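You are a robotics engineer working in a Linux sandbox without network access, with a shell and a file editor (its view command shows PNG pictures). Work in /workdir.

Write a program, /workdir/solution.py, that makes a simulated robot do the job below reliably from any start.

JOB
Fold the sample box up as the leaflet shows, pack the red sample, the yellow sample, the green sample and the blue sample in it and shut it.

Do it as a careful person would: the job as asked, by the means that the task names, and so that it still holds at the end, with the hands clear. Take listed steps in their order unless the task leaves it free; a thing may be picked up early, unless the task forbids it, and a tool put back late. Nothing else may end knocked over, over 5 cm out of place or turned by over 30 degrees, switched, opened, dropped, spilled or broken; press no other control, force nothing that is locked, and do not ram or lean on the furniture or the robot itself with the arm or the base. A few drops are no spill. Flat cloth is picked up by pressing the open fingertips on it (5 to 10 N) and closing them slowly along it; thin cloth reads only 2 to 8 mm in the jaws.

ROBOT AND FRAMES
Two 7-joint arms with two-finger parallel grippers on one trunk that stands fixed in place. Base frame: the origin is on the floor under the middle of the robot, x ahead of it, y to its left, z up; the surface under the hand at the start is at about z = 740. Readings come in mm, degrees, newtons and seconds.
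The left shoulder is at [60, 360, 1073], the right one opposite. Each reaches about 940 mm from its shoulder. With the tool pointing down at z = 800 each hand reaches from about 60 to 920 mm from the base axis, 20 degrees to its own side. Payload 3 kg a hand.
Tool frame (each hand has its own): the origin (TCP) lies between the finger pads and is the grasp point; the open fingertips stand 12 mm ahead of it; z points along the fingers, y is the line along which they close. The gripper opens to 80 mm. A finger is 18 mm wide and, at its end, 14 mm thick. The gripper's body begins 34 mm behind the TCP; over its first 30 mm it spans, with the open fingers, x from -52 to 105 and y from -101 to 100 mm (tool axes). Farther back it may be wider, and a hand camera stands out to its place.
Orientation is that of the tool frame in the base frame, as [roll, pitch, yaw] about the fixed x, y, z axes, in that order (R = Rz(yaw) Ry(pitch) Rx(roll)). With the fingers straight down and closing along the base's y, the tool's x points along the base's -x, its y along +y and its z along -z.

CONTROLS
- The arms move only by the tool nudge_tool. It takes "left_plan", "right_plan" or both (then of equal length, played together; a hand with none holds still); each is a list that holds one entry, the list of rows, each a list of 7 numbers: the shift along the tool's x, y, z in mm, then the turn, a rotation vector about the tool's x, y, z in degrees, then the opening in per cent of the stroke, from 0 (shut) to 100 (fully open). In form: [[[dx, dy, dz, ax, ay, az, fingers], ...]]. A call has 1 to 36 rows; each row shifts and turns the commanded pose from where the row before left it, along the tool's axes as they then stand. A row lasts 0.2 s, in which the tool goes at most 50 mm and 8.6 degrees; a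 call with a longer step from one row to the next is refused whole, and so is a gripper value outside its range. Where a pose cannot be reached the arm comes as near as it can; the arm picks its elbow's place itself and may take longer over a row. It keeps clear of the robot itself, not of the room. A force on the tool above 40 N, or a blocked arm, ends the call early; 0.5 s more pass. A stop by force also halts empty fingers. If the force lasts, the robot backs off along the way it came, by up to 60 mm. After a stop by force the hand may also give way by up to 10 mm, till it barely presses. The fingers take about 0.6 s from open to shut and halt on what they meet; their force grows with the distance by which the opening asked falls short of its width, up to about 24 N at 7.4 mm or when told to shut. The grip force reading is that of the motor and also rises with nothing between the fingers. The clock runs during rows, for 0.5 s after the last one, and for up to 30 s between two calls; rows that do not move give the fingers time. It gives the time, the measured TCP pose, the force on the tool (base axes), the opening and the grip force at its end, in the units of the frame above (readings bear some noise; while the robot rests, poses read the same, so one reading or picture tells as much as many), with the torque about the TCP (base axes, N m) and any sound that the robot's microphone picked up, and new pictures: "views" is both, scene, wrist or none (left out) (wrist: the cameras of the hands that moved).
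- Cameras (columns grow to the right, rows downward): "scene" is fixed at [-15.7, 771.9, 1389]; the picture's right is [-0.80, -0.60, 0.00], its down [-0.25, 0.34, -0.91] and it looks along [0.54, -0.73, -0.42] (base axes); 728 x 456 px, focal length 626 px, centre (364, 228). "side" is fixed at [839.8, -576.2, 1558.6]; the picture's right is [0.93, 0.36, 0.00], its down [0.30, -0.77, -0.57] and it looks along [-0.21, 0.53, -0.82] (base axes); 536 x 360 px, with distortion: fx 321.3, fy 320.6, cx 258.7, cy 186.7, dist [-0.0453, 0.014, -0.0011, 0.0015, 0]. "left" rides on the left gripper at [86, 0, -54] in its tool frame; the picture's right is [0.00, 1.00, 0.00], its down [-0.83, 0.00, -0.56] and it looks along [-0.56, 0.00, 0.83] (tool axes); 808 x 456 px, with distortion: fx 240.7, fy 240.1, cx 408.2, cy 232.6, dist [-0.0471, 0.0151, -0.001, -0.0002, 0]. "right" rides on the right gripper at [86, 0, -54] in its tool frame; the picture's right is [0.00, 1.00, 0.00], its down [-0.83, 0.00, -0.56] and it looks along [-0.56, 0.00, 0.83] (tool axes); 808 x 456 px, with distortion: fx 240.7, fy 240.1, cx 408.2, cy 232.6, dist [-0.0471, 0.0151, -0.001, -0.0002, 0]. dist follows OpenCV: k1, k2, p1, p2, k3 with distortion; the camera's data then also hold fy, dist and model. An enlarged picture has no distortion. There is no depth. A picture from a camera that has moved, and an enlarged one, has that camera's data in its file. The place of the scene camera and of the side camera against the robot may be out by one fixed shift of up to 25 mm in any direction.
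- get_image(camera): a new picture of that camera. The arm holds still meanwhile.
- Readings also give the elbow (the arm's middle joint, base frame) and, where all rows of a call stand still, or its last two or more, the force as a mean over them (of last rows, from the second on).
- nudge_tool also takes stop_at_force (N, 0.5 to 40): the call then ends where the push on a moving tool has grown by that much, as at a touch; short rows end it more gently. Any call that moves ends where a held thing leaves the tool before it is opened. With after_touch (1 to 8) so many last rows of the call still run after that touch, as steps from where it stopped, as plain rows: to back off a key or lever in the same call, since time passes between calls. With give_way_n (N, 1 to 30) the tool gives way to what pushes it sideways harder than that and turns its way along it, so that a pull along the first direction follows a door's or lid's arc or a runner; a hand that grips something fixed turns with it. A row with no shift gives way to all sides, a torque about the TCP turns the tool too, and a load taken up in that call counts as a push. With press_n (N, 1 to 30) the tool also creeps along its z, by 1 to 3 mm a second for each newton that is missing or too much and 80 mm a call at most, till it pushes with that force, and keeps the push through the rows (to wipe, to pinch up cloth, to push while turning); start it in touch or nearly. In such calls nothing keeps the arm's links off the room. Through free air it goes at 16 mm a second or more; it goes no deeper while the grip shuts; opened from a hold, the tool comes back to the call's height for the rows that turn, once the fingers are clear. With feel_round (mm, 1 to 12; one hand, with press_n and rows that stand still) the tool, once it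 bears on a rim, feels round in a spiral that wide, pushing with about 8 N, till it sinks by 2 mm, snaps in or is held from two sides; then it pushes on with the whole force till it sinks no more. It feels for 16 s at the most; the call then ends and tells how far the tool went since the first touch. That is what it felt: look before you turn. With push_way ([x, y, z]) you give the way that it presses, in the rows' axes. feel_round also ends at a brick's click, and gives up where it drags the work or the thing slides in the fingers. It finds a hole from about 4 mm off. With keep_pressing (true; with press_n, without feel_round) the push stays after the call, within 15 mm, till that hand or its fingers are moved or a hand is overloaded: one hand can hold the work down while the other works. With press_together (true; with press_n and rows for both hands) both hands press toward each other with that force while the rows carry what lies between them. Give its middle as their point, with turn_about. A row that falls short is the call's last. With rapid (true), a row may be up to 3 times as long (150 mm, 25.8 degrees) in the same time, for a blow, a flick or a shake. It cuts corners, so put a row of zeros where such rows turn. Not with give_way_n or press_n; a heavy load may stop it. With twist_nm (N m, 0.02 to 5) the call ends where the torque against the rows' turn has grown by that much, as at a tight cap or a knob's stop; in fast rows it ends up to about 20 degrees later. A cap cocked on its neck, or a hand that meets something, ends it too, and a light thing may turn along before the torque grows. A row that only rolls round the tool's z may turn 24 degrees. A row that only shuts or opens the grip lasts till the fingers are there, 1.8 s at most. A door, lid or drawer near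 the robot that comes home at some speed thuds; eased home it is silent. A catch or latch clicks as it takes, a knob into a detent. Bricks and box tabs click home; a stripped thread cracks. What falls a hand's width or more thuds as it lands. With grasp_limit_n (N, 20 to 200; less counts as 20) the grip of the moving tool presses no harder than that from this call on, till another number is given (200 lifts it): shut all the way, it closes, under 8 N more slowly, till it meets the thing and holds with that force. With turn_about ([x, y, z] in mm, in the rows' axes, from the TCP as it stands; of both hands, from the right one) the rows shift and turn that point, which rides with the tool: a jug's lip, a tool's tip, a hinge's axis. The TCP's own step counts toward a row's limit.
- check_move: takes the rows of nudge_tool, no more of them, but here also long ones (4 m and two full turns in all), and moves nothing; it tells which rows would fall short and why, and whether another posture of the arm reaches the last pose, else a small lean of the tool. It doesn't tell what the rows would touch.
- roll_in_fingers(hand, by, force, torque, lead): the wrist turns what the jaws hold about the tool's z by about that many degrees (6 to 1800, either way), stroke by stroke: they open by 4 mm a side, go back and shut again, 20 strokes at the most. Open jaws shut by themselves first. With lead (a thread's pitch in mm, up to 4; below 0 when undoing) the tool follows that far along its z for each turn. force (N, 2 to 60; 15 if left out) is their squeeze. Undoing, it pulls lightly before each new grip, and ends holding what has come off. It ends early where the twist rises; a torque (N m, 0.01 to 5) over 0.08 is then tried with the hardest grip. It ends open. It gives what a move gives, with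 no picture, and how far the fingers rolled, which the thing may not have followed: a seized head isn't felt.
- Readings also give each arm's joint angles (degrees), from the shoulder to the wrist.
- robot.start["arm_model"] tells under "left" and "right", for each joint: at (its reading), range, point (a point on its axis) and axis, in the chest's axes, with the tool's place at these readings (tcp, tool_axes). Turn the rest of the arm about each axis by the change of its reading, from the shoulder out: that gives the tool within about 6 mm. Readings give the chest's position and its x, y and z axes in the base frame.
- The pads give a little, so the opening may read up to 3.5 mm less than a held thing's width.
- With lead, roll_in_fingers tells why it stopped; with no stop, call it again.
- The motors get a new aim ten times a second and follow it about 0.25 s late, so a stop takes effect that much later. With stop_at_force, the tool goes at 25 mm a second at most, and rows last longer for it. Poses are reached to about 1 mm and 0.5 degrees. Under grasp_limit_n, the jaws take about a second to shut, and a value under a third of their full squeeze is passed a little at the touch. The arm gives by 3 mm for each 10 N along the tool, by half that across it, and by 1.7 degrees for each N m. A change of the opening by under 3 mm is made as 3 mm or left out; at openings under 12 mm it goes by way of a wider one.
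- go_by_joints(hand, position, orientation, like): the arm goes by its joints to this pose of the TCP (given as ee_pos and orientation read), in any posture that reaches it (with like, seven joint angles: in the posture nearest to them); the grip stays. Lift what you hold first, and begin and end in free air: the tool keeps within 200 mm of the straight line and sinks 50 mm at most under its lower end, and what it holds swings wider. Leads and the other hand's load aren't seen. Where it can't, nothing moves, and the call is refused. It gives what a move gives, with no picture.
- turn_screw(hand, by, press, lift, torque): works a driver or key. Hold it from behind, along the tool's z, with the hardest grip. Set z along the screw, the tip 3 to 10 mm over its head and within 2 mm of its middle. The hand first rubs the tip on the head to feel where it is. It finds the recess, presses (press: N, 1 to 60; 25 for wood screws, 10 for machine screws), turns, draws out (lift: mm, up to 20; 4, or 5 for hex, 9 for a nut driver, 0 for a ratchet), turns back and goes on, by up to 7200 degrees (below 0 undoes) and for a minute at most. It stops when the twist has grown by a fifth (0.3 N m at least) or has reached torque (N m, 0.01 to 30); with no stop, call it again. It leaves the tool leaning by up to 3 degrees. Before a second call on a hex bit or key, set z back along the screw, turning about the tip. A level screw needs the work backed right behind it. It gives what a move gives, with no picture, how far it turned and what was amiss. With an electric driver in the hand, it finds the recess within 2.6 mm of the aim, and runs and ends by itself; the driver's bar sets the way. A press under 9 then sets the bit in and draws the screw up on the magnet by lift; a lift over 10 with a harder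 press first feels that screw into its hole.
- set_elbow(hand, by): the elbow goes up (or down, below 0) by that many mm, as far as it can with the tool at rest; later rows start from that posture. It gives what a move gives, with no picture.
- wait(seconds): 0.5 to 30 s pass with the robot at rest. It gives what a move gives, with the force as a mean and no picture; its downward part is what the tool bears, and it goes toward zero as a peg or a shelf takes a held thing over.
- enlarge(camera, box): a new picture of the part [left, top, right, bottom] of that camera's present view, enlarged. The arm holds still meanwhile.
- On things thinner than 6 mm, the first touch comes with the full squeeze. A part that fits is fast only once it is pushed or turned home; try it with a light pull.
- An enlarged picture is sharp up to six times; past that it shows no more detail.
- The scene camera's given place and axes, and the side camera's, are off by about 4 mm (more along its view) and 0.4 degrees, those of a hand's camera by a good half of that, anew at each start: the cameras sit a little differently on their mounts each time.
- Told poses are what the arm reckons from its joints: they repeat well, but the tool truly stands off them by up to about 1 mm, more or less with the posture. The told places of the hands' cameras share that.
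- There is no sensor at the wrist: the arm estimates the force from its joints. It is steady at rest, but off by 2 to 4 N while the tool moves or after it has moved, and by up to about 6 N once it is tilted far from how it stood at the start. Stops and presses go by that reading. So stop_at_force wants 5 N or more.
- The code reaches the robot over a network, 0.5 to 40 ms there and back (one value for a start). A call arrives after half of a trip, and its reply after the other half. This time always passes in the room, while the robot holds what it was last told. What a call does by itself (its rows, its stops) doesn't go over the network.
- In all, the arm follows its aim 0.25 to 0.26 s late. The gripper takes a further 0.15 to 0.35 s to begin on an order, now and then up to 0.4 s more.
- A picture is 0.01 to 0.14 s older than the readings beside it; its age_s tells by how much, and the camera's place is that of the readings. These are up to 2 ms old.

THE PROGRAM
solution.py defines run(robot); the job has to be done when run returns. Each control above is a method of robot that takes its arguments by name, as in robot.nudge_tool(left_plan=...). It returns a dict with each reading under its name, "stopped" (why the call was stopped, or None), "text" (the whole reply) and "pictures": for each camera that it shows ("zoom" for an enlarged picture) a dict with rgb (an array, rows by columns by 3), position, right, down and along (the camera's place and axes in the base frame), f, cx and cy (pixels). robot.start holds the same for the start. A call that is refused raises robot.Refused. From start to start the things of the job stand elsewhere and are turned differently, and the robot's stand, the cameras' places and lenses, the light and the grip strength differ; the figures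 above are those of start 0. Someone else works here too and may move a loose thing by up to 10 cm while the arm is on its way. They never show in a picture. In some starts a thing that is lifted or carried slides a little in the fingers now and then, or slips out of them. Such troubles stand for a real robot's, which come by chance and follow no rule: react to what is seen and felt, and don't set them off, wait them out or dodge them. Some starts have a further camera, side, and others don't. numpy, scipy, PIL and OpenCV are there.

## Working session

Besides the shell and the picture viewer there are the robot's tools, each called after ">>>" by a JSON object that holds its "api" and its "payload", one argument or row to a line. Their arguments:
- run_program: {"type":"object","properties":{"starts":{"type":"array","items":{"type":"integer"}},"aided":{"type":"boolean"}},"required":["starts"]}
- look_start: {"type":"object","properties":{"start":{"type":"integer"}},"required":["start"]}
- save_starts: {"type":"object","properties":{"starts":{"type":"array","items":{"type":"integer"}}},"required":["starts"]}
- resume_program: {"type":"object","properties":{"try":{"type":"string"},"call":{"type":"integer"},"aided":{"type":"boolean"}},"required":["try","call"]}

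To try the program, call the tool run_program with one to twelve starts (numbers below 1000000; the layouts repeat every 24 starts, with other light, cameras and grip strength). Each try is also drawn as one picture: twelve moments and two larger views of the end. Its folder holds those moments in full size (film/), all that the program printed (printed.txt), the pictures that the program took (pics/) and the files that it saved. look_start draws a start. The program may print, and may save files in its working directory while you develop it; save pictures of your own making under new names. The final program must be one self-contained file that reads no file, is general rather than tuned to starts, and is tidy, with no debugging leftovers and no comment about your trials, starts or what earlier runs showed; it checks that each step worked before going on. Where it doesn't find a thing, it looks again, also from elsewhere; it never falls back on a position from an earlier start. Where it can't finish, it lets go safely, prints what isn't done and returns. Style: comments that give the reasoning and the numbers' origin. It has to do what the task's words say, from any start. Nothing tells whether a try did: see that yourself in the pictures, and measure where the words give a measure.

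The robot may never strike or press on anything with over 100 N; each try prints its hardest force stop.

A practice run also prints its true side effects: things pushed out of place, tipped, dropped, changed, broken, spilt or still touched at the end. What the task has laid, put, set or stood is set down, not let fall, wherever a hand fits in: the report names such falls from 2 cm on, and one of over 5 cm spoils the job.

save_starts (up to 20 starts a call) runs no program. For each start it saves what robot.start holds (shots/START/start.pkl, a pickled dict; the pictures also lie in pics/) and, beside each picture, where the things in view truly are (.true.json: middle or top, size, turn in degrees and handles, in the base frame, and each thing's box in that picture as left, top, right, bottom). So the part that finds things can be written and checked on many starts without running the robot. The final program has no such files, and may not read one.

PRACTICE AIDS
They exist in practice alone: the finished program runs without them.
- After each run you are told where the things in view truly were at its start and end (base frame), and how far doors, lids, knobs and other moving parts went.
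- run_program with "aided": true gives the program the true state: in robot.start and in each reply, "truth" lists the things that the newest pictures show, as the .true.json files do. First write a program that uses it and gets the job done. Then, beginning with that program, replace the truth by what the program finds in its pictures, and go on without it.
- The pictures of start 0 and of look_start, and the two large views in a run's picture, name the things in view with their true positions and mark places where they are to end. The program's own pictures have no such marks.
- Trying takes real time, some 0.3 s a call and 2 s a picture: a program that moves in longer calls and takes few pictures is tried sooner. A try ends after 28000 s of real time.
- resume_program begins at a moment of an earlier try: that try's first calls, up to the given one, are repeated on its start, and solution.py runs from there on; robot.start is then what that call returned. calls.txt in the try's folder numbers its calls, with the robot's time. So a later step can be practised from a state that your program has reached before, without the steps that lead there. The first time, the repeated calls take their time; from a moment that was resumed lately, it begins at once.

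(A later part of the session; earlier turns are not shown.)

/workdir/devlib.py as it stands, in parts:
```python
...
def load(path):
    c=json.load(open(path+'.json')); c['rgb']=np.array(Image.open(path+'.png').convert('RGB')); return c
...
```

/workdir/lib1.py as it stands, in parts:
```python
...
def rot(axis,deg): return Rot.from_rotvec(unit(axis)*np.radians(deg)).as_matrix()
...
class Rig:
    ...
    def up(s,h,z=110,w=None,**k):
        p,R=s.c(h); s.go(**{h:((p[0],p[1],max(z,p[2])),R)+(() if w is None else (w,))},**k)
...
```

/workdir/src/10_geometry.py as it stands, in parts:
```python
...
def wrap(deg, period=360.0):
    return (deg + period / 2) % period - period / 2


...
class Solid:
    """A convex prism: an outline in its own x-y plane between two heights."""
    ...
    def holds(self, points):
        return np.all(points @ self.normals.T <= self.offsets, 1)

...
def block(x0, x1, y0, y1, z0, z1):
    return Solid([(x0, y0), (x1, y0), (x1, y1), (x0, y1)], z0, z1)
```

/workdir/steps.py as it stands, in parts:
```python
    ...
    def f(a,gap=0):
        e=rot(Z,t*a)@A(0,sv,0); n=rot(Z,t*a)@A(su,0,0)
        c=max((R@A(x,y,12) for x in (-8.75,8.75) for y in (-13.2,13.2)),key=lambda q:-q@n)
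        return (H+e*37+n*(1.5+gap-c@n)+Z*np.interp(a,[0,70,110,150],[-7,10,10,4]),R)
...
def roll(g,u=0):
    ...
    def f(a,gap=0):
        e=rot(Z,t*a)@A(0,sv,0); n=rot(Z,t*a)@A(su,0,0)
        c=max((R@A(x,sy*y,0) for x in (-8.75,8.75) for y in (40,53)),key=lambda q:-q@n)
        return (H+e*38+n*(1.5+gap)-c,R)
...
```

View /workdir/v/o11.png

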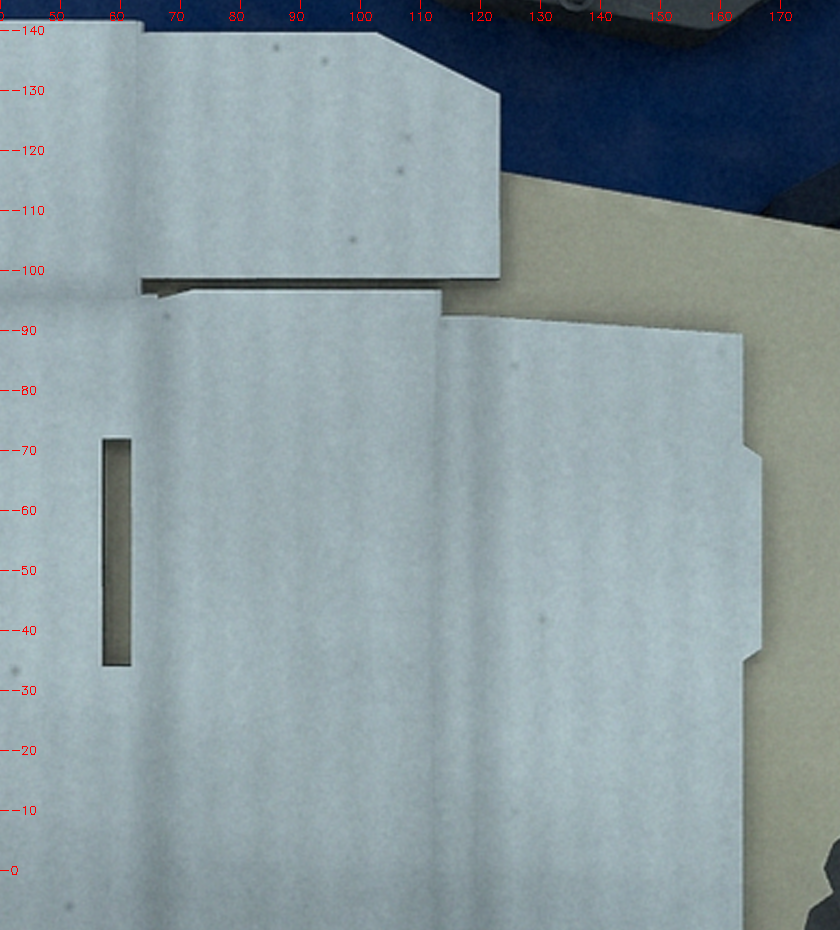

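View /workdir/v/o14.png

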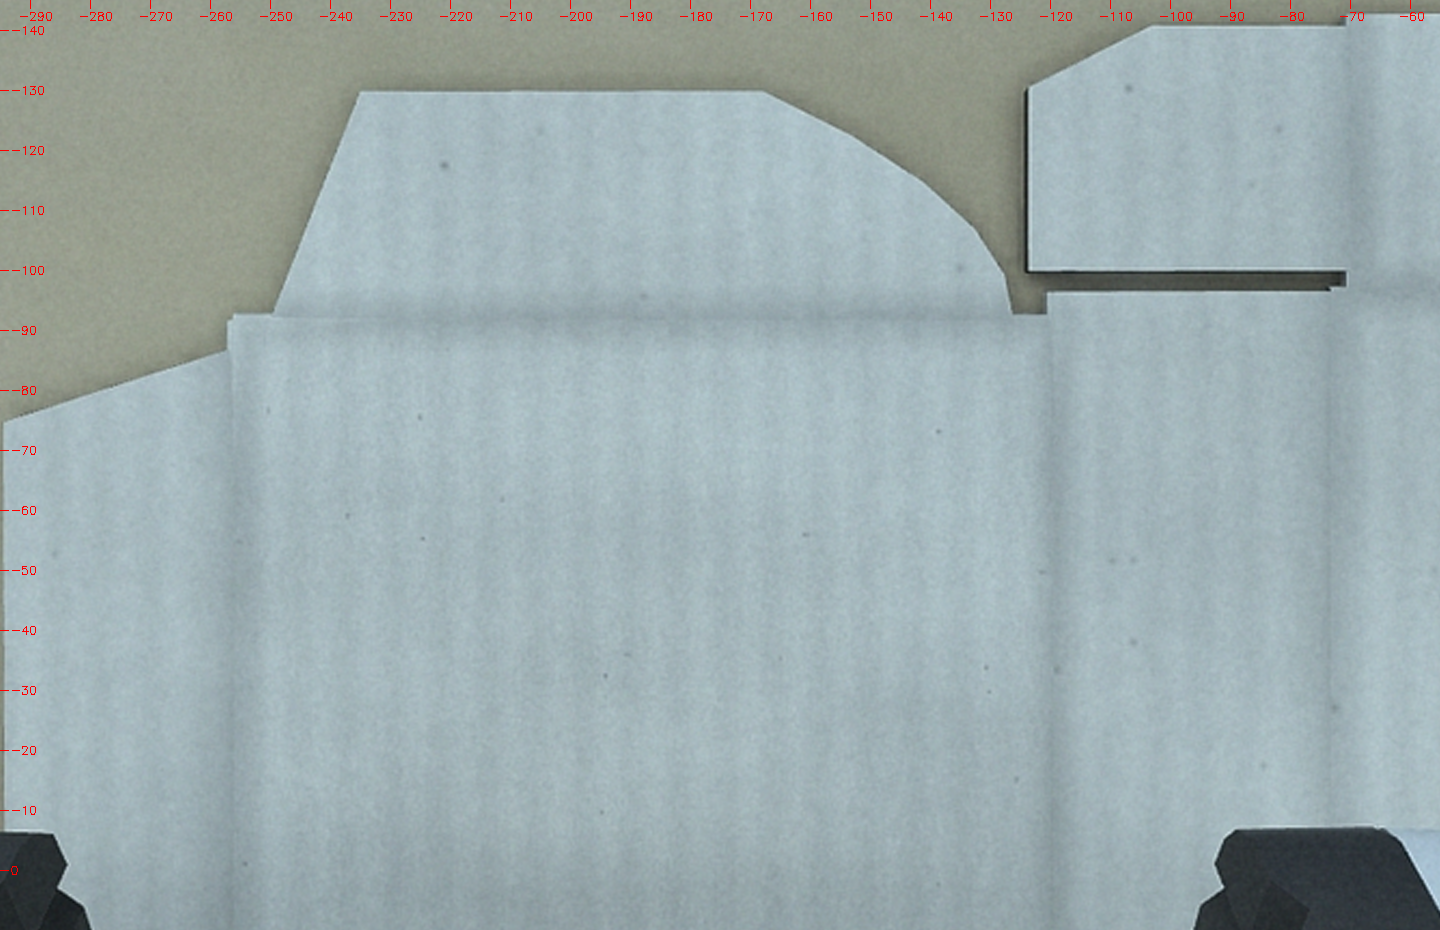

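```bash
cd /workdir && cat > src/20_box.py <<'E'
# ---------------------------------------------------------------------------
# The box: a tree of flat panels joined by creases
#
# Box frame: origin on the table under the middle of the base, u along the long
# walls (away from the robot), v toward the front wall, z up. All lengths are
# those of the flat blank, measured in straightened pictures of it.
# ---------------------------------------------------------------------------

CARD = 3.0        # thickness; the creases lie in its middle
HALF_U = 91.5     # creases of the sides
HALF_V = 71.5     # creases of the front and back wall
EAR_V = 68.5      # creases of the ears
WALL = 45.5       # height of the front and back wall, crease to crease
SIDE = 44.6       # a side, crease to edge
WALL_TOP = 6.0    # the strip over which the inner wall rolls
INNER = 43.2      # the inner wall without its tabs
LID_V = -117.2    # crease of the lid
FLAP_V = -249.7   # crease of the lid's flap
LID_U = 87.5      # creases of the lid's wings
FLAP = 37.0       # the flap, crease to edge
RIM = 48.5        # height of the locked front wall


class Panel:
    def __init__(self, parent, hinge, outward, *outlines):
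        self.parent = parent
        self.hinge = vec(*hinge, 0)
        self.axis = np.cross(vec(*outward, 0), Z)
        self.solids = [Solid(o, -CARD / 2, CARD / 2) for o in outlines]


def both_halves(*points):
    return list(points) + [(-u, v) for u, v in reversed(points)]


def make_panels():
    top = HALF_V + WALL
    inner = top + WALL_TOP
    end = inner + INNER
    tabs = [[(s * 32.7, end), (s * 67.5, end), (s * 65.5, end + 3.1), (s * 34.7, end + 3.1)]
            for s in (-1, 1)]
    panels = {
        "base": Panel(None, (0, 0), (0, 1), both_halves((HALF_U, -HALF_V), (HALF_U, HALF_V))),
        "front": Panel("base", (0, HALF_V), (0, 1), both_halves((92.6, HALF_V), (92.6, top))),
        "top": Panel("front", (0, top), (0, 1), both_halves((88.4, top), (88.4, inner))),
        "inner": Panel("top", (0, inner), (0, 1), both_halves((88.4, inner), (85.4, end)), *tabs),
        "back": Panel("base", (0, -HALF_V), (0, -1), both_halves((HALF_U, -HALF_V), (HALF_U, LID_V))),
        "lid": Panel("back", (0, LID_V), (0, -1), both_halves((LID_U, LID_V), (LID_U, FLAP_V))),
        "flap": Panel("lid", (0, FLAP_V), (0, -1), both_halves((81.9, FLAP_V), (70.6, FLAP_V - FLAP))),
    }
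    wing = [(87.5, -122.8), (94.1, -124.2), (101.6, -128.9), (109.4, -137.6),
            (116.7, -148.8), (124.1, -163.4), (124.1, -228.6), (87.5, -242.6)]
    for s in (-1, 1):
        u0, u1 = s * HALF_U, s * (HALF_U + SIDE)
        panels["side", s] = Panel("base", (u0, 0), (s, 0),
                                  [(u0, -EAR_V), (u1, -EAR_V), (u1, EAR_V), (u0, EAR_V)])
        for t, tip in ((1, 127.0), (-1, 120.5)):
            ear = [(94.4, EAR_V), (134.2, EAR_V), (134.2, tip - 20), (124.2, tip), (94.4, tip)]
            panels["ear", s, t] = Panel(("side", s), (0, t * EAR_V), (0, t),
                                        [(s * u, t * v) for u, v in ear])
        panels["wing", s] = Panel("lid", (s * LID_U, 0), (s, 0), [(s * u, v) for u, v in wing])
    return panels


PANELS = make_panels()
SIDES = [("side", s) for s in (-1, 1)]
EARS = [("ear", s, t) for t in (-1, 1) for s in (-1, 1)]
WINGS = [("wing", s) for s in (-1, 1)]


def unfold(angles):
    """Where each panel lies in the box frame: {name: (rotation, shift)}."""
    frames = {None: (np.eye(3), vec(0, 0, CARD / 2))}
    for name, panel in PANELS.items():
        turn, shift = frames[panel.parent]
        own = rot(panel.axis, angles.get(name, 0.0))
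        frames[name] = turn @ own, shift + turn @ (panel.hinge - own @ panel.hinge)
    del frames[None]
    return frames


def on_panel(name, angles, point):
    turn, shift = unfold(angles)[name]
    return turn @ vec(*point) + shift


def in_blank(points):
    return np.any([s.holds(points) for p in PANELS.values() for s in p.solids], 0)


def make_rims(spacing=4.0):
    """Points along the cut edges of both faces: panel, point, outward, face."""
    rims = []
    for index, panel in enumerate(PANELS.values()):
        for solid in panel.solids:
            for a, b, out in zip(solid.outline, np.roll(solid.outline, -1, 0), solid.normals[2:]):
                count = int(np.linalg.norm(b - a) / spacing)
                along = (np.arange(count) + 0.5)[:, None] / max(count, 1)
                points = np.c_[a + along * (b - a), np.zeros(count)]
                # An edge with more card just beyond it is a crease or a narrow slit.
                for point in points[~in_blank(points + 2.5 * out)]:
                    rims += [(index, point + face * CARD / 2 * Z, out, face) for face in (1, -1)]
    return [np.array(column) for column in zip(*rims)]


RIM_PANEL, RIM_POINT, RIM_OUT, RIM_FACE = make_rims()


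class Box:
    """What is known of the box: x, y, z, yaw of its frame and every crease's angle."""

    def __init__(self, state):
        self.state = dict(state)

    def __getitem__(self, key):
        return self.state.get(key, 0.0)

    def changed(self, changes):
        return Box({**self.state, **changes})

    @property
    def axes(self):
        return rot(Z, self["yaw"])

    @property
    def origin(self):
        return vec(self["x"], self["y"], self["z"])

    def to_base(self, points):
        return np.asarray(points, float) @ self.axes.T + self.origin

    def from_base(self, points):
        return (np.asarray(points, float) - self.origin) @ self.axes

    def frames(self):
        axes = self.axes
        return {name: (axes @ turn, axes @ shift + self.origin)
                for name, (turn, shift) in unfold(self.state).items()}

    def rims(self, which):
        """Base-frame points, outward directions and face normals of these rim points."""
        turns, shifts = (np.array(c)[RIM_PANEL[which]] for c in zip(*self.frames().values()))
        return (np.einsum("nij,nj->ni", turns, RIM_POINT[which]) + shifts,
                np.einsum("nij,nj->ni", turns, RIM_OUT[which]),
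                turns[:, :, 2] * RIM_FACE[which, None])

    def solids(self):
        return [(solid, *frame, name) for name, frame in self.frames().items()
                for solid in PANELS[name].solids]
E
cat > src/30_camera.py <<'E'
# ---------------------------------------------------------------------------
# Hand cameras
# ---------------------------------------------------------------------------

def hand_solids(position, axes, width):
    """Blocks a little larger than a gripper and its wrist, to tell what it hides."""
    parts = [block(-35, 35, -105, 105, -110, -32), block(-58, 120, -25, 25, -110, -42),
             block(-60, 60, -60, 60, -300, -100)]
    for s in (-1, 1):
        parts.append(block(-12, 12, s * (width / 2 - 2), s * (width / 2 + 17), -10, 15))
        parts.append(block(-13, 13, s * (width / 2 - 2), s * (width / 2 + 30), -36, -4))
    return [(part, axes, position, "hand") for part in parts]


class View:
    """One picture of a hand camera, with the hands as they stood."""

    def __init__(self, picture, mount, own_hand, other_hand):
        self.rgb = picture["rgb"]
        self.height, self.width = self.rgb.shape[:2]
        self.told_eye = vec(*picture["position"])
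        told = np.stack([picture[k] for k in ("right", "down", "along")], 1)
        self.told_axes = Rotation.from_matrix(told).as_matrix()
        self.focal = vec(picture["f"], picture.get("fy") or picture["f"])
        self.centre = vec(picture["cx"], picture["cy"])
        self.dist = np.zeros(5) if picture.get("dist") is None else vec(*picture["dist"])
        self.mount = mount  # the camera's error, shared by all views of that hand
        # The block round the own camera is left out: the eye is inside it.
        own = hand_solids(*own_hand)
        self.hands = [own[0]] + own[3:] + hand_solids(*other_hand)
        self.linear = None
        self.pale = None

    def pose(self):
        turn = Rotation.from_rotvec(self.mount[3:], degrees=True).as_matrix()
        return self.told_eye + self.told_axes @ self.mount[:3], self.told_axes @ turn

    def project(self, points):
        """Pixels of base-frame points; far off the picture if behind the camera."""
        eye, axes = self.pose()
        local = (np.asarray(points, float) - eye) @ axes
        depth = np.maximum(local[..., 2], 1e-3)
        x, y = np.clip(local[..., 0] / depth, -4, 4), np.clip(local[..., 1] / depth, -4, 4)
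        k1, k2, p1, p2, k3 = self.dist
        r2 = x * x + y * y
        radial = 1 + r2 * (k1 + r2 * (k2 + r2 * k3))
        return self.centre + self.focal * np.stack(
            [x * radial + 2 * p1 * x * y + p2 * (r2 + 2 * x * x),
             y * radial + p1 * (r2 + 2 * y * y) + 2 * p2 * x * y], -1)

    def rays(self, pixels):
        matrix = np.array([[self.focal[0], 0, self.centre[0]],
                           [0, self.focal[1], self.centre[1]], [0, 0, 1]])
        flat = cv2.undistortPoints(np.reshape(pixels, (-1, 1, 2)).astype(float), matrix, self.dist)
        return np.c_[flat.reshape(-1, 2), np.ones(len(flat))] @ self.pose()[1].T

    def shows(self, pixels, margin=4):
        return np.all((pixels > margin) & (pixels < vec(self.width, self.height) - 1 - margin), -1)

    def first_hit(self, rays, solids):
        """For each ray the index of the solid that it meets (-1: none) and the face."""
        eye = self.pose()[0]
        nearest = np.full(len(rays), np.inf)
        which, faces = np.full(len(rays), -1), np.zeros(len(rays), int)
        for index, (solid, axes, origin, _) in enumerate(solids):
            reach, face = solid.hit((eye - origin) @ axes, rays @ axes)
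            closer = reach < nearest
            nearest[closer], which[closer], faces[closer] = reach[closer], index, face[closer]
        return which, faces, nearest

    def sees(self, points, solids=()):
        """Which points are in the picture and not behind a hand or these solids."""
        points = np.asarray(points, float)
        reach = self.first_hit(points - self.pose()[0], self.hands + list(solids))[2]
        return self.shows(self.project(points)) & (reach > 0.98)

    def balance(self, white):
        """Scale the colours so that the card is a neutral 1, and rate how card-like pixels are.

        Card is both bright and colourless. The table is nearly as bright but tinted,
        so every bit of tint is counted against the brightness.
        """
        self.linear = cv2.GaussianBlur(self.rgb.astype(np.float32), (0, 0), 0.7) / np.float32(white)
        self.pale = np.maximum(2.5 * self.linear.min(2) - 1.5 * self.linear.max(2), 0)


def sample(image, pixels):
    pixels = np.asarray(pixels, np.float32)
    grid = pixels.reshape(len(pixels), -1, 2)
    values = cv2.remap(image, grid[..., 0], grid[..., 1], cv2.INTER_LINEAR,
                       borderMode=cv2.BORDER_REPLICATE)
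    return values.reshape(pixels.shape[:-1] + image.shape[2:])
E
cat > src/40_fit.py <<'E'
# ---------------------------------------------------------------------------
# Fitting the box to pictures by its cut edges
# ---------------------------------------------------------------------------

EDGE_STEP = 0.10  # least fall in paleness over 2 px that counts as an edge; grain is ~0.03
ALL_RIMS = np.arange(len(RIM_PANEL))


class Edges:
    """The rim points where this view should show white card end against something darker."""

    def __init__(self, view, box, which=ALL_RIMS):
        points, outward, facing = box.rims(which)
        eye = view.pose()[0]
        sight = eye - points
        pixels = view.project(points)
        # A face seen flatter than 10 degrees is too thin to give an edge.
        keep = view.shows(pixels, 6) & (np.sum(sight * facing, 1) > 0.17 * np.linalg.norm(sight, axis=1))
        which, points, outward, facing, pixels = (
            a[keep] for a in (which, points, outward, facing, pixels))
        along = view.project(points + np.cross(facing, outward)) - pixels
        normals = np.c_[along[:, 1], -along[:, 0]] / (np.linalg.norm(along, axis=1)[:, None] + 1e-9)
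        normals *= np.sign(np.sum(normals * (view.project(points + outward) - pixels), 1))[:, None]
        keep = np.zeros(len(which), bool)
        if len(which):
            solids = box.solids() + view.hands
            names = list(PANELS)
            owner = np.array([names.index(s[3]) if s[3] in PANELS else -2 for s in solids] + [-1])
            probes = np.vstack([pixels + d * normals for d in (-2.0, 0.8, 2.5)])
            hit, face, _ = view.first_hit(view.rays(probes), solids)
            hit, face = owner[hit].reshape(3, -1), face.reshape(3, -1)
            dark = (hit == -1) | ((hit >= 0) & (face > 1))  # the room, or a brown cut edge
            keep = (hit[0] == RIM_PANEL[which]) & (face[0] <= 1) & dark[1] & dark[2]
        self.view, self.which = view, which[keep]
        self.pixels, self.normals = pixels[keep], normals[keep]

    def search(self, reach):
        """Offset (px) and strength of the best falling edge within reach of each point."""
        if not len(self.which):
            return np.zeros(0), np.zeros(0)
        steps = np.arange(-reach - 1.5, reach + 1.6, 0.5)
        line = self.pixels[:, None] + steps[:, None] * self.normals[:, None]
        aside = self.normals[:, None, ::-1] * vec(1, -1)
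        profile = np.mean([sample(self.view.pale, line + d * aside) for d in (-1.5, 0, 1.5)], 0)
        fall = profile[:, :-4] - profile[:, 4:]
        offsets = steps[2:-2]
        best = 1 + np.argmax(fall[:, 1:-1] * np.exp(-0.5 * (offsets[1:-1] / reach) ** 2), 1)
        before, peak, after = (fall[np.arange(len(best)), best + d] for d in (-1, 0, 1))
        bend = np.minimum(before - 2 * peak + after, -1e-6)
        return offsets[best] + 0.5 * np.clip(0.5 * (before - after) / bend, -1, 1), peak

    def found(self, reach=1.5):
        offset, strength = self.search(reach)
        return (strength > EDGE_STEP) & (np.abs(offset) < reach + 0.3)


def refine(box, views, free, reaches=(8, 5, 3, 2, 2), mounts=()):
    """Robust least squares on the edge offsets.

    free maps each value that may change to how far it is expected to be off; that
    keeps a crease which no picture shows where it was. With mounts, those cameras'
    errors are fitted as well (expected: 3 mm and 0.3 degrees, from the robot's data).
    """
    keys = list(free)
    spread = np.r_[[free[k] for k in keys], [3, 3, 3, 0.3, 0.3, 0.3] * len(mounts)]
    values = np.concatenate([[box[k] for k in keys], *mounts])
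    expected = np.r_[values[:len(keys)], np.zeros(6 * len(mounts))]

    def apply(numbers):
        for i, mount in enumerate(mounts):
            mount[:] = numbers[len(keys) + 6 * i:][:6]
        return box.changed(dict(zip(keys, numbers)))

    for reach in reaches:
        edges = [Edges(view, apply(values)) for view in views]
        offset, strength = (np.concatenate(c) for c in zip(*(e.search(reach) for e in edges)))

        def across(numbers):
            trial = apply(numbers)
            return np.concatenate([np.sum(e.view.project(trial.rims(e.which)[0]) * e.normals, 1)
                                   for e in edges])

        here = across(values)
        slope = np.stack([across(values + 0.01 * d) - here for d in np.eye(len(values))], 1) / 0.01
        step = np.zeros(len(values))
        for scale in (reach, reach / 2, reach / 3, reach / 3):
            weight = (strength > EDGE_STEP) / (1 + ((offset - slope @ step) / scale) ** 2) ** 2
            step = np.linalg.solve(slope.T @ (slope * weight[:, None]) + np.diag(spread ** -2.0),
                                   slope.T @ (weight * offset) + (expected - values) / spread ** 2)
        values = values + step
    return apply(values)
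E
cat > src/00_head.py <<'E'
"""Fold the sample box, pack the four samples and shut the lid."""

import cv2
import numpy as np
from scipy import ndimage
from scipy.spatial.transform import Rotation

E
cat > core.py <<'E'
import glob
_src=''.join(open(f).read()+'\n\n' for f in sorted(glob.glob('/workdir/src/[0-8]*.py')))
open('/tmp/core_all.py','w').write(_src)
exec(compile(_src,'/tmp/core_all.py','exec'))
np.set_printoptions(precision=2,suppress=True,linewidth=200)
def hand_of(r,h): return (vec(*r[h+'_ee_pos']),Rotation.from_euler('xyz',r[h+'_orientation'],degrees=True).as_matrix(),r[h+'_width'])
def overlay(view,box,path,scale=2,pale=False):
    im=view.rgb[...,::-1].copy() if not pale else cv2.cvtColor(np.clip(view.pale*200,0,255).astype(np.uint8),cv2.COLOR_GRAY2BGR)
    im=cv2.resize(im,None,fx=scale,fy=scale,interpolation=cv2.INTER_CUBIC)
    e=Edges(view,box); f=e.found()
    for p,ok in zip(e.pixels,f): cv2.circle(im,tuple(int(x) for x in ((p+.5)*scale-.5)*16),20,(0,200,0) if ok else (0,0,255),-1,cv2.LINE_AA,4)
    if path: cv2.imwrite(path,im)
    return im
E
cat > /tmp/t1.py <<'E'
import sys,pickle,time; sys.path.insert(0,'/workdir')
from core import *
for st in (1,30):
    D,T=pickle.load(open(f'runs/062_start{st}/data.pkl','rb'))
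    b=T['sample box']; box0=Box(dict(x=b['centre'][0],y=b['centre'][1],z=740,yaw=wrap(b['yaw']-180)))
    print(box0.state)
    for name,idx in (('plain',[3,5,7,9,15,16,17]),('zoom',[4,6,8,10,11,12,13,14]),('few',[1,3,5,15,16]),('all',range(3,18))):
        M={h:np.zeros(6) for h in ('left','right')}
        V=[]
        for i in idx:
            d=D[i]; h=d['hand']; o='left' if h=='right' else 'right'
            v=View(d['pic'],M[h],hand_of(d['r'],h),hand_of(d['r'],o))
            P=box0.to_base([(u,w,3) for u in range(-80,81,10) for w in range(-240,150,10)]); P=P[v.sees(P)]
            v.balance(np.median(sample(v.rgb,v.project(P)),0)); V.append(v)
        t=time.time()
        box=refine(box0,V,dict(x=10,y=10,yaw=5),reaches=(16,10,6,4,3,2,2),mounts=list(M.values()))
        print(name,{k:round(x,2) for k,x in box.state.items()},M,round(time.time()-t,2))
        for i,v in zip(idx,V):
            e=Edges(v,box); o,s=e.search(2); f=e.found()
            if name=='all': print('  ',i,len(f),round(f.mean(),2),round(o[f].mean(),2),round(o[f].std(),2),np.median(s).round(2))
    if st==1: overlay(V[2],box,'v/a.png')
    # residual per edge, in mm
    R={}
    for i,v in zip(idx,V):
        if i not in (4,6,8,10,11,12,13,14): continue
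        e=Edges(v,box); o,s=e.search(3); p,out,_=box.rims(e.which); sc=np.sum((v.project(p+out)-e.pixels)*e.normals,1)
        for w,a,k,ss in zip(e.which,o,sc,s):
            if ss>.1 and k>.7: R.setdefault((list(PANELS)[RIM_PANEL[w]],tuple(RIM_OUT[w,:2].round(2))),[]).append(a/k)
    if st==1:
      for k in sorted(R,key=str): print(k[0],np.array(k[1]),len(R[k]),np.median(R[k]).round(2),end=' | ')
E
python3 /tmp/t1.py
```

```text
{'x': 636.0, 'y': -224.0, 'z': 740, 'yaw': 10.0}
plain {'x': np.float64(635.92), 'y': np.float64(-224.95), 'z': 740, 'yaw': np.float64(10.4)} {'left': array([-0.67,  3.36, -0.95,  0.06,  0.05, -0.16]), 'right': array([ 1.91,  3.38,  7.5 , -0.17,  0.54, -0.29])} 0.75
zoom {'x': np.float64(636.56), 'y': np.float64(-225.34), 'z': 740, 'yaw': np.float64(9.79)} {'left': array([0., 0., 0., 0., 0., 0.]), 'right': array([ 2.98,  2.62,  7.53, -0.31,  0.14,  0.22])} 0.71
few {'x': np.float64(633.69), 'y': np.float64(-223.23), 'z': 740, 'yaw': np.float64(9.51)} {'left': array([-0.69,  0.14,  0.28, -0.51, -0.11,  0.63]), 'right': array([ 6.78,  1.57,  6.02, -0.08, -0.09,  0.36])} 0.55
all {'x': np.float64(636.57), 'y': np.float64(-225.22), 'z': 740, 'yaw': np.float64(9.76)} {'left': array([ 3.31,  5.92,  0.17,  0.18, -0.41,  0.3 ]), 'right': array([ 3.02,  2.96,  7.56, -0.25,  0.14,  0.23])} 1.43
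   3 362 1.0 -0.14 0.39 0.35
   4 335 1.0 -0.19 0.5 0.43
   5 298 1.0 0.06 0.33 0.36
   6 217 1.0 0.04 0.54 0.45
   7 290 0.99 -0.2 0.39 0.35
   8 269 1.0 -0.16 0.5 0.41
   9 283 1.0 -0.08 0.3 0.34
   10 217 1.0 0.01 0.31 0.42
   11 88 0.99 -0.41 0.47 0.44
   12 50 0.96 0.5 0.41 0.41
   13 71 0.54 0.44 0.51 0.37
   14 116 0.9 -0.65 0.99 0.4
   15 208 1.0 0.13 0.55 0.3
   16 181 0.35 0.48 0.86 0.24
   17 315 0.79 0.1 0.62 0.28
back [-1. -0.] 55 -0.12 | back [ 0. -1.] 10 0.22 | back [ 1. -0.] 50 -0.26 | base [-1. -0.] 8 0.54 | base [ 1. -0.] 9 0.13 | flap [-0.96 -0.29] 23 -0.3 | flap [ 0. -1.] 91 -0.72 | flap [ 0.96 -0.29] 18 0.39 | front [0. 1.] 6 -0.14 | inner [-1.    0.07] 30 0.12 | inner [0. 1.] 118 0.06 | inner [1.   0.07] 23 0.11 | lid [-1. -0.] 11 0.18 | lid [ 0. -1.] 7 -0.02 | lid [ 1. -0.] 9 -0.45 | top [-1. -0.] 3 0.05 | top [ 1. -0.] 3 0.09 | ('ear', -1, -1) [-0.89 -0.45] 25 0.2 | ('ear', -1, -1) [-1. -0.] 40 0.02 | ('ear', -1, -1) [ 0. -1.] 35 0.03 | ('ear', -1, -1) [ 1. -0.] 65 -0.21 | ('ear', -1, 1) [-0.89  0.45] 15 -0.07 | ('ear', -1, 1) [-1. -0.] 35 0.04 | ('ear', -1, 1) [0. 1.] 21 -0.21 | ('ear', -1, 1) [ 1. -0.] 10 -0.17 | ('ear', 1, -1) [-1. -0.] 58 -0.04 | ('ear', 1, -1) [ 0. -1.] 28 0.14 | ('ear', 1, -1) [ 0.89 -0.45] 14 0.15 | ('ear', 1, -1) [ 1. -0.] 16 -0.02 | ('ear', 1, 1) [-1. -0.] 11 -0.11 | ('ear', 1, 1) [0. 1.] 13 -0.17 | ('ear', 1, 1) [ 1. -0.] 16 0.3 | ('side', -1) [-1. -0.] 169 0.07 | ('side', -1) [ 0. -1.] 5 0.53 | ('side', -1) [0. 1.] 4 -0.11 | ('side', 1) [ 0. -1.] 4 0.64 | ('side', 1) [0. 1.] 5 -0.21 | ('side', 1) [ 1. -0.] 68 0.19 | ('wing', -1) [-0.21  0.98] 5 -0.14 | ('wing', -1) [-0.36 -0.93] 27 -0.25 | ('wing', -1) [-0.53  0.85] 10 -0.27 | ('wing', -1) [-0.74  0.67] 10 -0.29 | ('wing', -1) [-0.84  0.55] 15 -0.31 | ('wing', -1) [-0.89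  0.45] 20 -0.36 | ('wing', -1) [-1. -0.] 67 -0.37 | ('wing', 1) [0.21 0.98] 5 -0.26 | ('wing', 1) [ 0.36 -0.93] 16 -0.04 | ('wing', 1) [0.53 0.85] 10 -0.39 | ('wing', 1) [0.74 0.67] 10 -0.47 | ('wing', 1) [0.84 0.55] 10 -0.5 | ('wing', 1) [0.89 0.45] 12 -0.61 | ('wing', 1) [ 1. -0.] 13 -0.62 | {'x': 663.0, 'y': -309.0, 'z': 740, 'yaw': -15.0}
plain {'x': np.float64(662.31), 'y': np.float64(-308.81), 'z': 740, 'yaw': np.float64(-14.79)} {'left': array([ 0.34, -0.93,  4.43, -0.27, -0.09, -0.02]), 'right': array([ 1.7 ,  0.84,  0.15, -0.23,  0.16,  0.03])} 0.74
zoom {'x': np.float64(662.29), 'y': np.float64(-309.05), 'z': 740, 'yaw': np.float64(-14.81)} {'left': array([0., 0., 0., 0., 0., 0.]), 'right': array([ 1.58,  0.63,  0.14, -0.26,  0.13,  0.1 ])} 0.68
few {'x': np.float64(661.86), 'y': np.float64(-307.45), 'z': 740, 'yaw': np.float64(-15.03)} {'left': array([ 0.62, -1.46,  5.69, -0.38, -0.16,  0.28]), 'right': array([ 3.41, -0.87, -0.59, -0.46,  0.03,  0.19])} 0.54
all {'x': np.float64(662.31), 'y': np.float64(-308.98), 'z': 740, 'yaw': np.float64(-14.81)} {'left': array([ 0.53, -1.1 ,  4.52, -0.3 , -0.11, -0.02]), 'right': array([ 1.58,  0.69,  0.15, -0.25,  0.14,  0.09])} 1.41
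   3 359 1.0 -0.06 0.36 0.33
   4 355 1.0 -0.16 0.51 0.39
   5 301 1.0 0.04 0.3 0.33
   6 221 1.0 0.09 0.36 0.38
   7 298 0.99 0.05 0.4 0.32
   8 296 0.99 0.01 0.46 0.36
   9 284 1.0 -0.14 0.32 0.32
   10 222 1.0 -0.07 0.3 0.38
   11 89 1.0 -0.02 0.37 0.38
   12 49 0.35 -0.85 0.92 0.33
   13 45 0.98 -0.88 0.76 0.35
   14 113 0.96 -0.11 0.93 0.42
   15 288 0.85 0.25 0.64 0.29
   16 165 0.71 0.1 0.93 0.3
   17 316 0.91 0.35 0.68 0.29
```

```bash
cd /workdir && cat > /tmp/t2.py <<'E'
import sys,pickle,time; sys.path.insert(0,'/workdir')
from core import *
for st in (1,30):
    D,T=pickle.load(open(f'runs/062_start{st}/data.pkl','rb'))
    b=T['sample box']; box0=Box(dict(x=b['centre'][0],y=b['centre'][1],z=740,yaw=wrap(b['yaw']-180)))
    M={h:np.zeros(6) for h in ('left','right')}
    V=[]
    for i in range(18):
        d=D[i]; h=d['hand']; o='left' if h=='right' else 'right'
        v=View(d['pic'],M[h],hand_of(d['r'],h),hand_of(d['r'],o))
        P=box0.to_base([(u,w,3) for u in range(-80,81,10) for w in range(-240,150,10)]); P=P[v.sees(P)]
        v.balance(np.median(sample(v.rgb,v.project(P)),0)); V.append(v)
    box=refine(box0,V[3:15],dict(x=10,y=10,yaw=5),reaches=(16,10,6,4,3,2,2),mounts=[M['right']])
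    b2=refine(box0,V[15:],dict(x=10,y=10,yaw=5),reaches=(16,10,6,4,3,2,2,2,2),mounts=[M['left']])
    print(st,M,[round(b2[k]-box[k],2) for k in ('x','y','yaw')])
    for i in (0,1,2,3,5,7,9,11,12,13,14,15,16,17):
        b=refine(box,[V[i]],dict(x=10,y=10,z=5,yaw=5)); e=Edges(V[i],b); o,s=e.search(2); f=e.found()
        print(i,D[i]['hand'],np.array([b[k]-box[k] for k in ('x','y','z','yaw')]),len(f),f.mean().round(2),o[f].std().round(2), D[i]['r'][D[i]['hand']+'_joint angles'])
    if st==1: overlay(V[16],box,'v/a.png')
E
python3 /tmp/t2.py
```

```text
1 {'left': array([-0.72,  1.08, -0.2 , -0.37,  0.07,  0.06]), 'right': array([ 2.98,  2.88,  7.55, -0.26,  0.15,  0.22])} [np.float64(-1.44), np.float64(3.02), np.float64(0.3)]
0 left [-0.6   2.86  0.01  0.28] 348 1.0 0.3 [16.0, 3.9, 11.7, 117.0, -0.9, 59.2, 28.2]
1 right [ 0.06 -0.36 -0.11  0.02] 358 1.0 0.28 [1.9, -6.2, 4.8, 129.0, 0.6, 57.1, 6.3]
2 left [-0.83  2.9  -0.29  0.21] 301 1.0 0.29 [12.5, -4.5, 8.4, 127.0, 0.8, 57.4, 20.6]
3 right [ 0.01  0.01 -0.24  0.04] 363 1.0 0.37 [2.9, 14.1, 5.5, 124.5, -1.9, 41.4, -0.3]
5 right [-0.02 -0.13  0.29 -0.06] 298 1.0 0.3 [-8.4, 16.2, 16.1, 121.9, -6.8, 42.8, -87.9]
7 right [-0.    0.38 -0.32 -0.01] 290 1.0 0.36 [-19.6, 19.2, 28.8, 119.9, -13.5, 44.0, -172.4]
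9 right [-0.11  0.11 -0.04 -0.06] 282 1.0 0.28 [14.5, 15.2, -5.2, 122.8, 1.9, 42.0, 78.0]
11 right [ 0.06 -0.04 -0.41  0.05] 88 1.0 0.43 [11.5, 39.2, 11.0, 89.2, -0.1, 85.5, 12.3]
12 right [-0.05  0.23  0.26  0.02] 49 0.98 0.27 [15.1, 66.6, 9.2, 39.9, -2.1, 107.4, 11.5]
13 right [ 1.7  -0.02 -0.55 -0.04] 71 1.0 0.57 [-1.3, 69.3, 2.2, 34.4, -8.0, 109.9, -10.1]
14 right [-0.79 -0.08 -1.81  0.23] 117 1.0 0.63 [-4.5, 39.6, 2.8, 87.9, -8.3, 86.3, -8.6]
15 left [-1.39  2.96 -0.    0.26] 245 1.0 0.35 [24.6, 30.3, 20.8, 101.2, -13.2, 51.2, -28.7]
16 left [-1.86  3.09 -0.5   0.46] 167 0.99 0.34 [11.4, 34.0, 36.2, 101.1, -24.6, 52.7, -112.2]
17 left [-1.46  3.    0.05  0.26] 319 1.0 0.32 [37.8, 28.6, 5.8, 101.6, -3.5, 50.1, 55.4]
30 {'left': array([ 0.16, -1.16,  5.01, -0.28, -0.01,  0.01]), 'right': array([ 1.59,  0.7 ,  0.17, -0.25,  0.14,  0.1 ])} [np.float64(0.75), np.float64(2.46), np.float64(-0.01)]
0 left [ 1.05  1.92  0.07 -0.11] 265 1.0 0.21 [21.4, 3.9, 6.2, 116.9, -0.5, 59.3, 27.9]
1 right [-0.55 -0.06 -0.74 -0.05] 356 0.99 0.25 [1.2, -6.1, 5.6, 128.9, 0.7, 57.1, 6.3]
2 left [ 0.63  1.66  0.45 -0.11] 274 1.0 0.2 [22.2, 1.6, 7.1, 119.8, -0.2, 58.7, 29.5]
3 right [-0.09 -0.03 -0.12  0.04] 359 1.0 0.34 [-1.3, 14.1, 2.4, 124.4, -0.8, 41.6, 16.6]
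5 right [ 0.13 -0.26  0.2  -0.07] 299 1.0 0.25 [-12.4, 15.4, 12.5, 122.8, -5.3, 42.3, -71.5]
7 right [-0.04  0.08  0.09 -0.06] 298 0.99 0.38 [-23.2, 18.4, 24.4, 120.0, -11.2, 43.6, -156.7]
9 right [ 0.03  0.07 -0.2  -0.09] 284 1.0 0.34 [11.2, 15.8, -9.5, 122.1, 3.8, 42.4, 94.3]
11 right [ 0.07  0.11 -0.08  0.05] 89 1.0 0.34 [2.4, 44.8, 9.2, 79.7, 7.8, 86.9, 23.3]
12 right [ 0.19 -0.01 -2.67 -0.08] 51 1.0 0.17 [4.2, 75.4, 8.0, 24.2, 5.7, 112.1, 24.2]
13 right [ 0.65 -0.57 -1.95 -0.02] 45 1.0 0.37 [-15.5, 48.6, 3.5, 71.9, -1.0, 93.6, 2.9]
14 right [-0.37 -0.24 -1.19  0.13] 114 1.0 0.62 [-16.1, 30.3, 3.6, 103.7, -0.2, 80.1, 2.9]
15 left [0.72 2.56 0.1  0.01] 290 0.99 0.36 [29.1, 51.5, 20.0, 64.9, -17.1, 66.4, -56.2]
16 left [ 0.46  2.53 -0.51  0.15] 166 0.99 0.37 [21.4, 54.9, 33.4, 63.9, -28.6, 69.1, -141.7]
17 left [ 0.78  2.42  0.07 -0.07] 316 1.0 0.27 [38.3, 49.9, 4.9, 65.1, -3.9, 65.2, 28.2]
```

View /workdir/v/a.png

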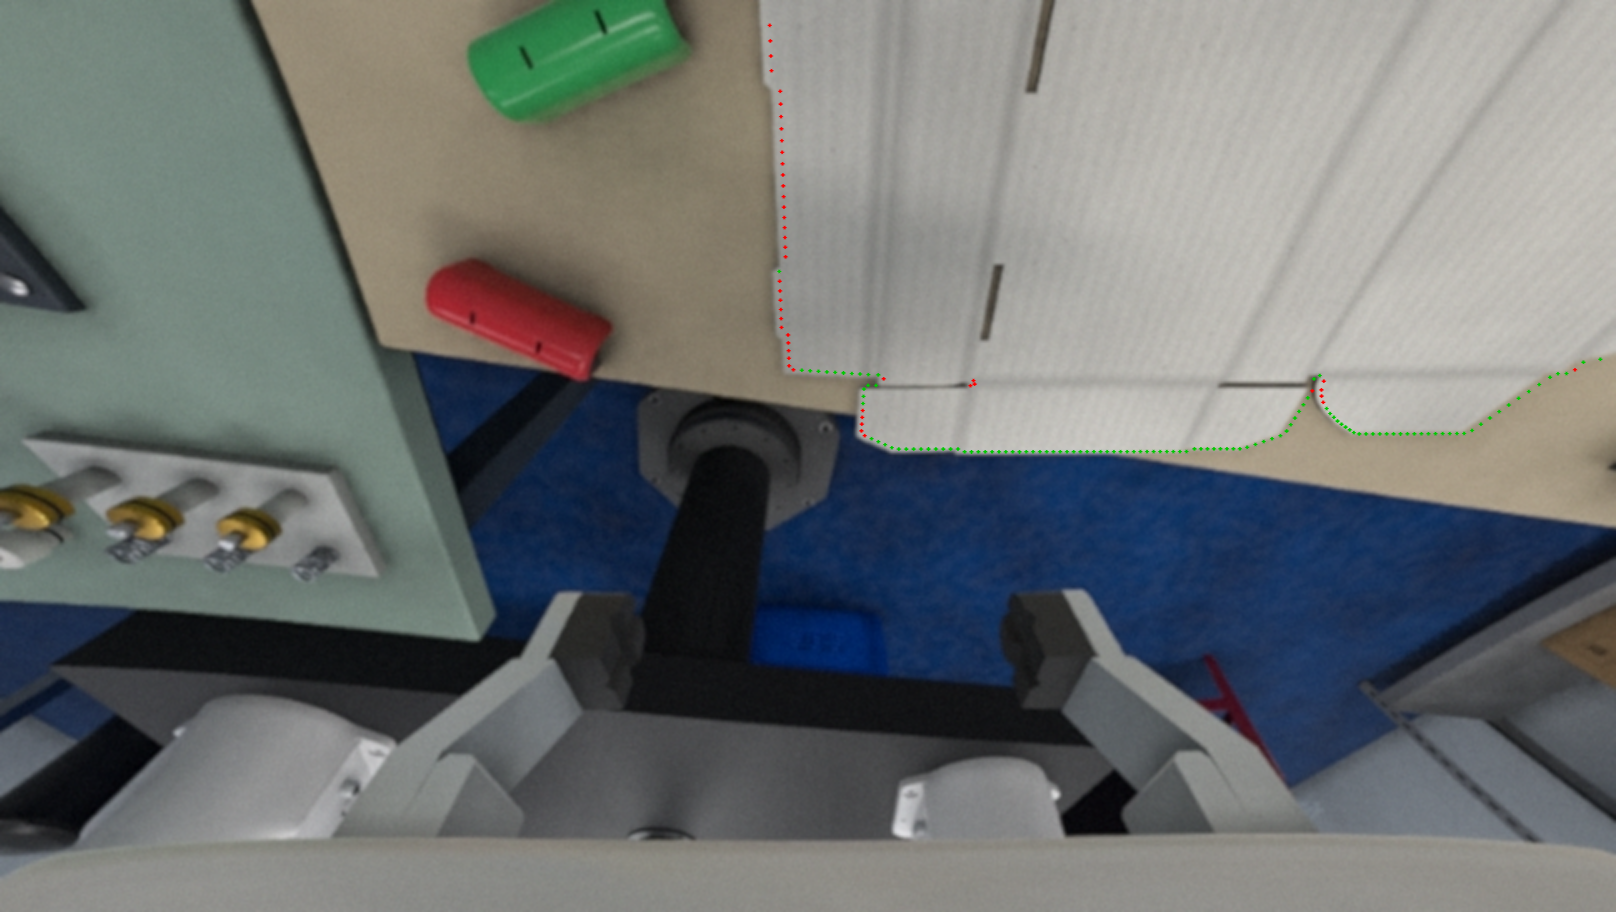

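```bash
cd /workdir && python3 - <<'E'
import pickle,cv2,numpy as np,sys
sys.path.insert(0,'/workdir')
from core import *
ims=[]
for st in (1,30):
    D,T=pickle.load(open(f'runs/062_start{st}/data.pkl','rb'))
    ims.append(np.hstack([cv2.resize(D[i]['pic']['rgb'],None,fx=.75,fy=.75) for i in (19,21)]))
    b=T['sample box']; box0=Box(dict(x=b['centre'][0],y=b['centre'][1],z=740,yaw=wrap(b['yaw']-180)))
    for i in (0,1,2,3,5,7,9,15,16,17):
        d=D[i]; h=d['hand']; o='left' if h=='right' else 'right'
        v=View(d['pic'],np.zeros(6),hand_of(d['r'],h),hand_of(d['r'],o))
        P=box0.to_base([(u,w,3) for u in range(-80,81,10) for w in range(-240,150,10)]); P=P[v.sees(P)]
        m=v.rgb.min(2); 
        print(st,i,h,np.median(sample(v.rgb,v.project(P)),0),np.median(v.rgb[m>np.percentile(m,90)],0))
cv2.imwrite('v/a.png',np.vstack(ims)[...,::-1])
E
```

```text
1 0 left [187. 185. 179.] [191. 188. 182.]
1 1 right [184. 204. 210.] [198. 217. 222.]
1 2 left [186. 184. 179.] [190. 188. 181.]
1 3 right [167. 186. 192.] [179. 199. 204.]
1 5 right [163. 182. 188.] [173. 191. 195.]
1 7 right [183. 203. 209.] [198. 219. 226.]
1 9 right [171. 190. 196.] [182. 200. 204.]
1 15 left [202. 200. 193.] [199. 195. 189.]
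1 16 left [182. 180. 175.] [189. 187. 181.]
1 17 left [195. 193. 187.] [202. 200. 194.]
30 0 left [167. 168. 166.] [176. 176. 172.]
30 1 right [186. 186. 189.] [202. 200. 203.]
30 2 left [175. 177. 174.] [184. 184. 180.]
30 3 right [169. 170. 173.] [179. 179. 181.]
30 5 right [160. 160. 163.] [168. 167. 169.]
30 7 right [167. 168. 171.] [180. 180. 183.]
30 9 right [184.5 185.  188. ] [202. 200. 202.]
30 15 left [167. 168. 166.] [162. 163. 160.]
30 16 left [165. 167. 164.] [172. 173. 171.]
30 17 left [175. 177. 174.] [181. 183. 180.]
```

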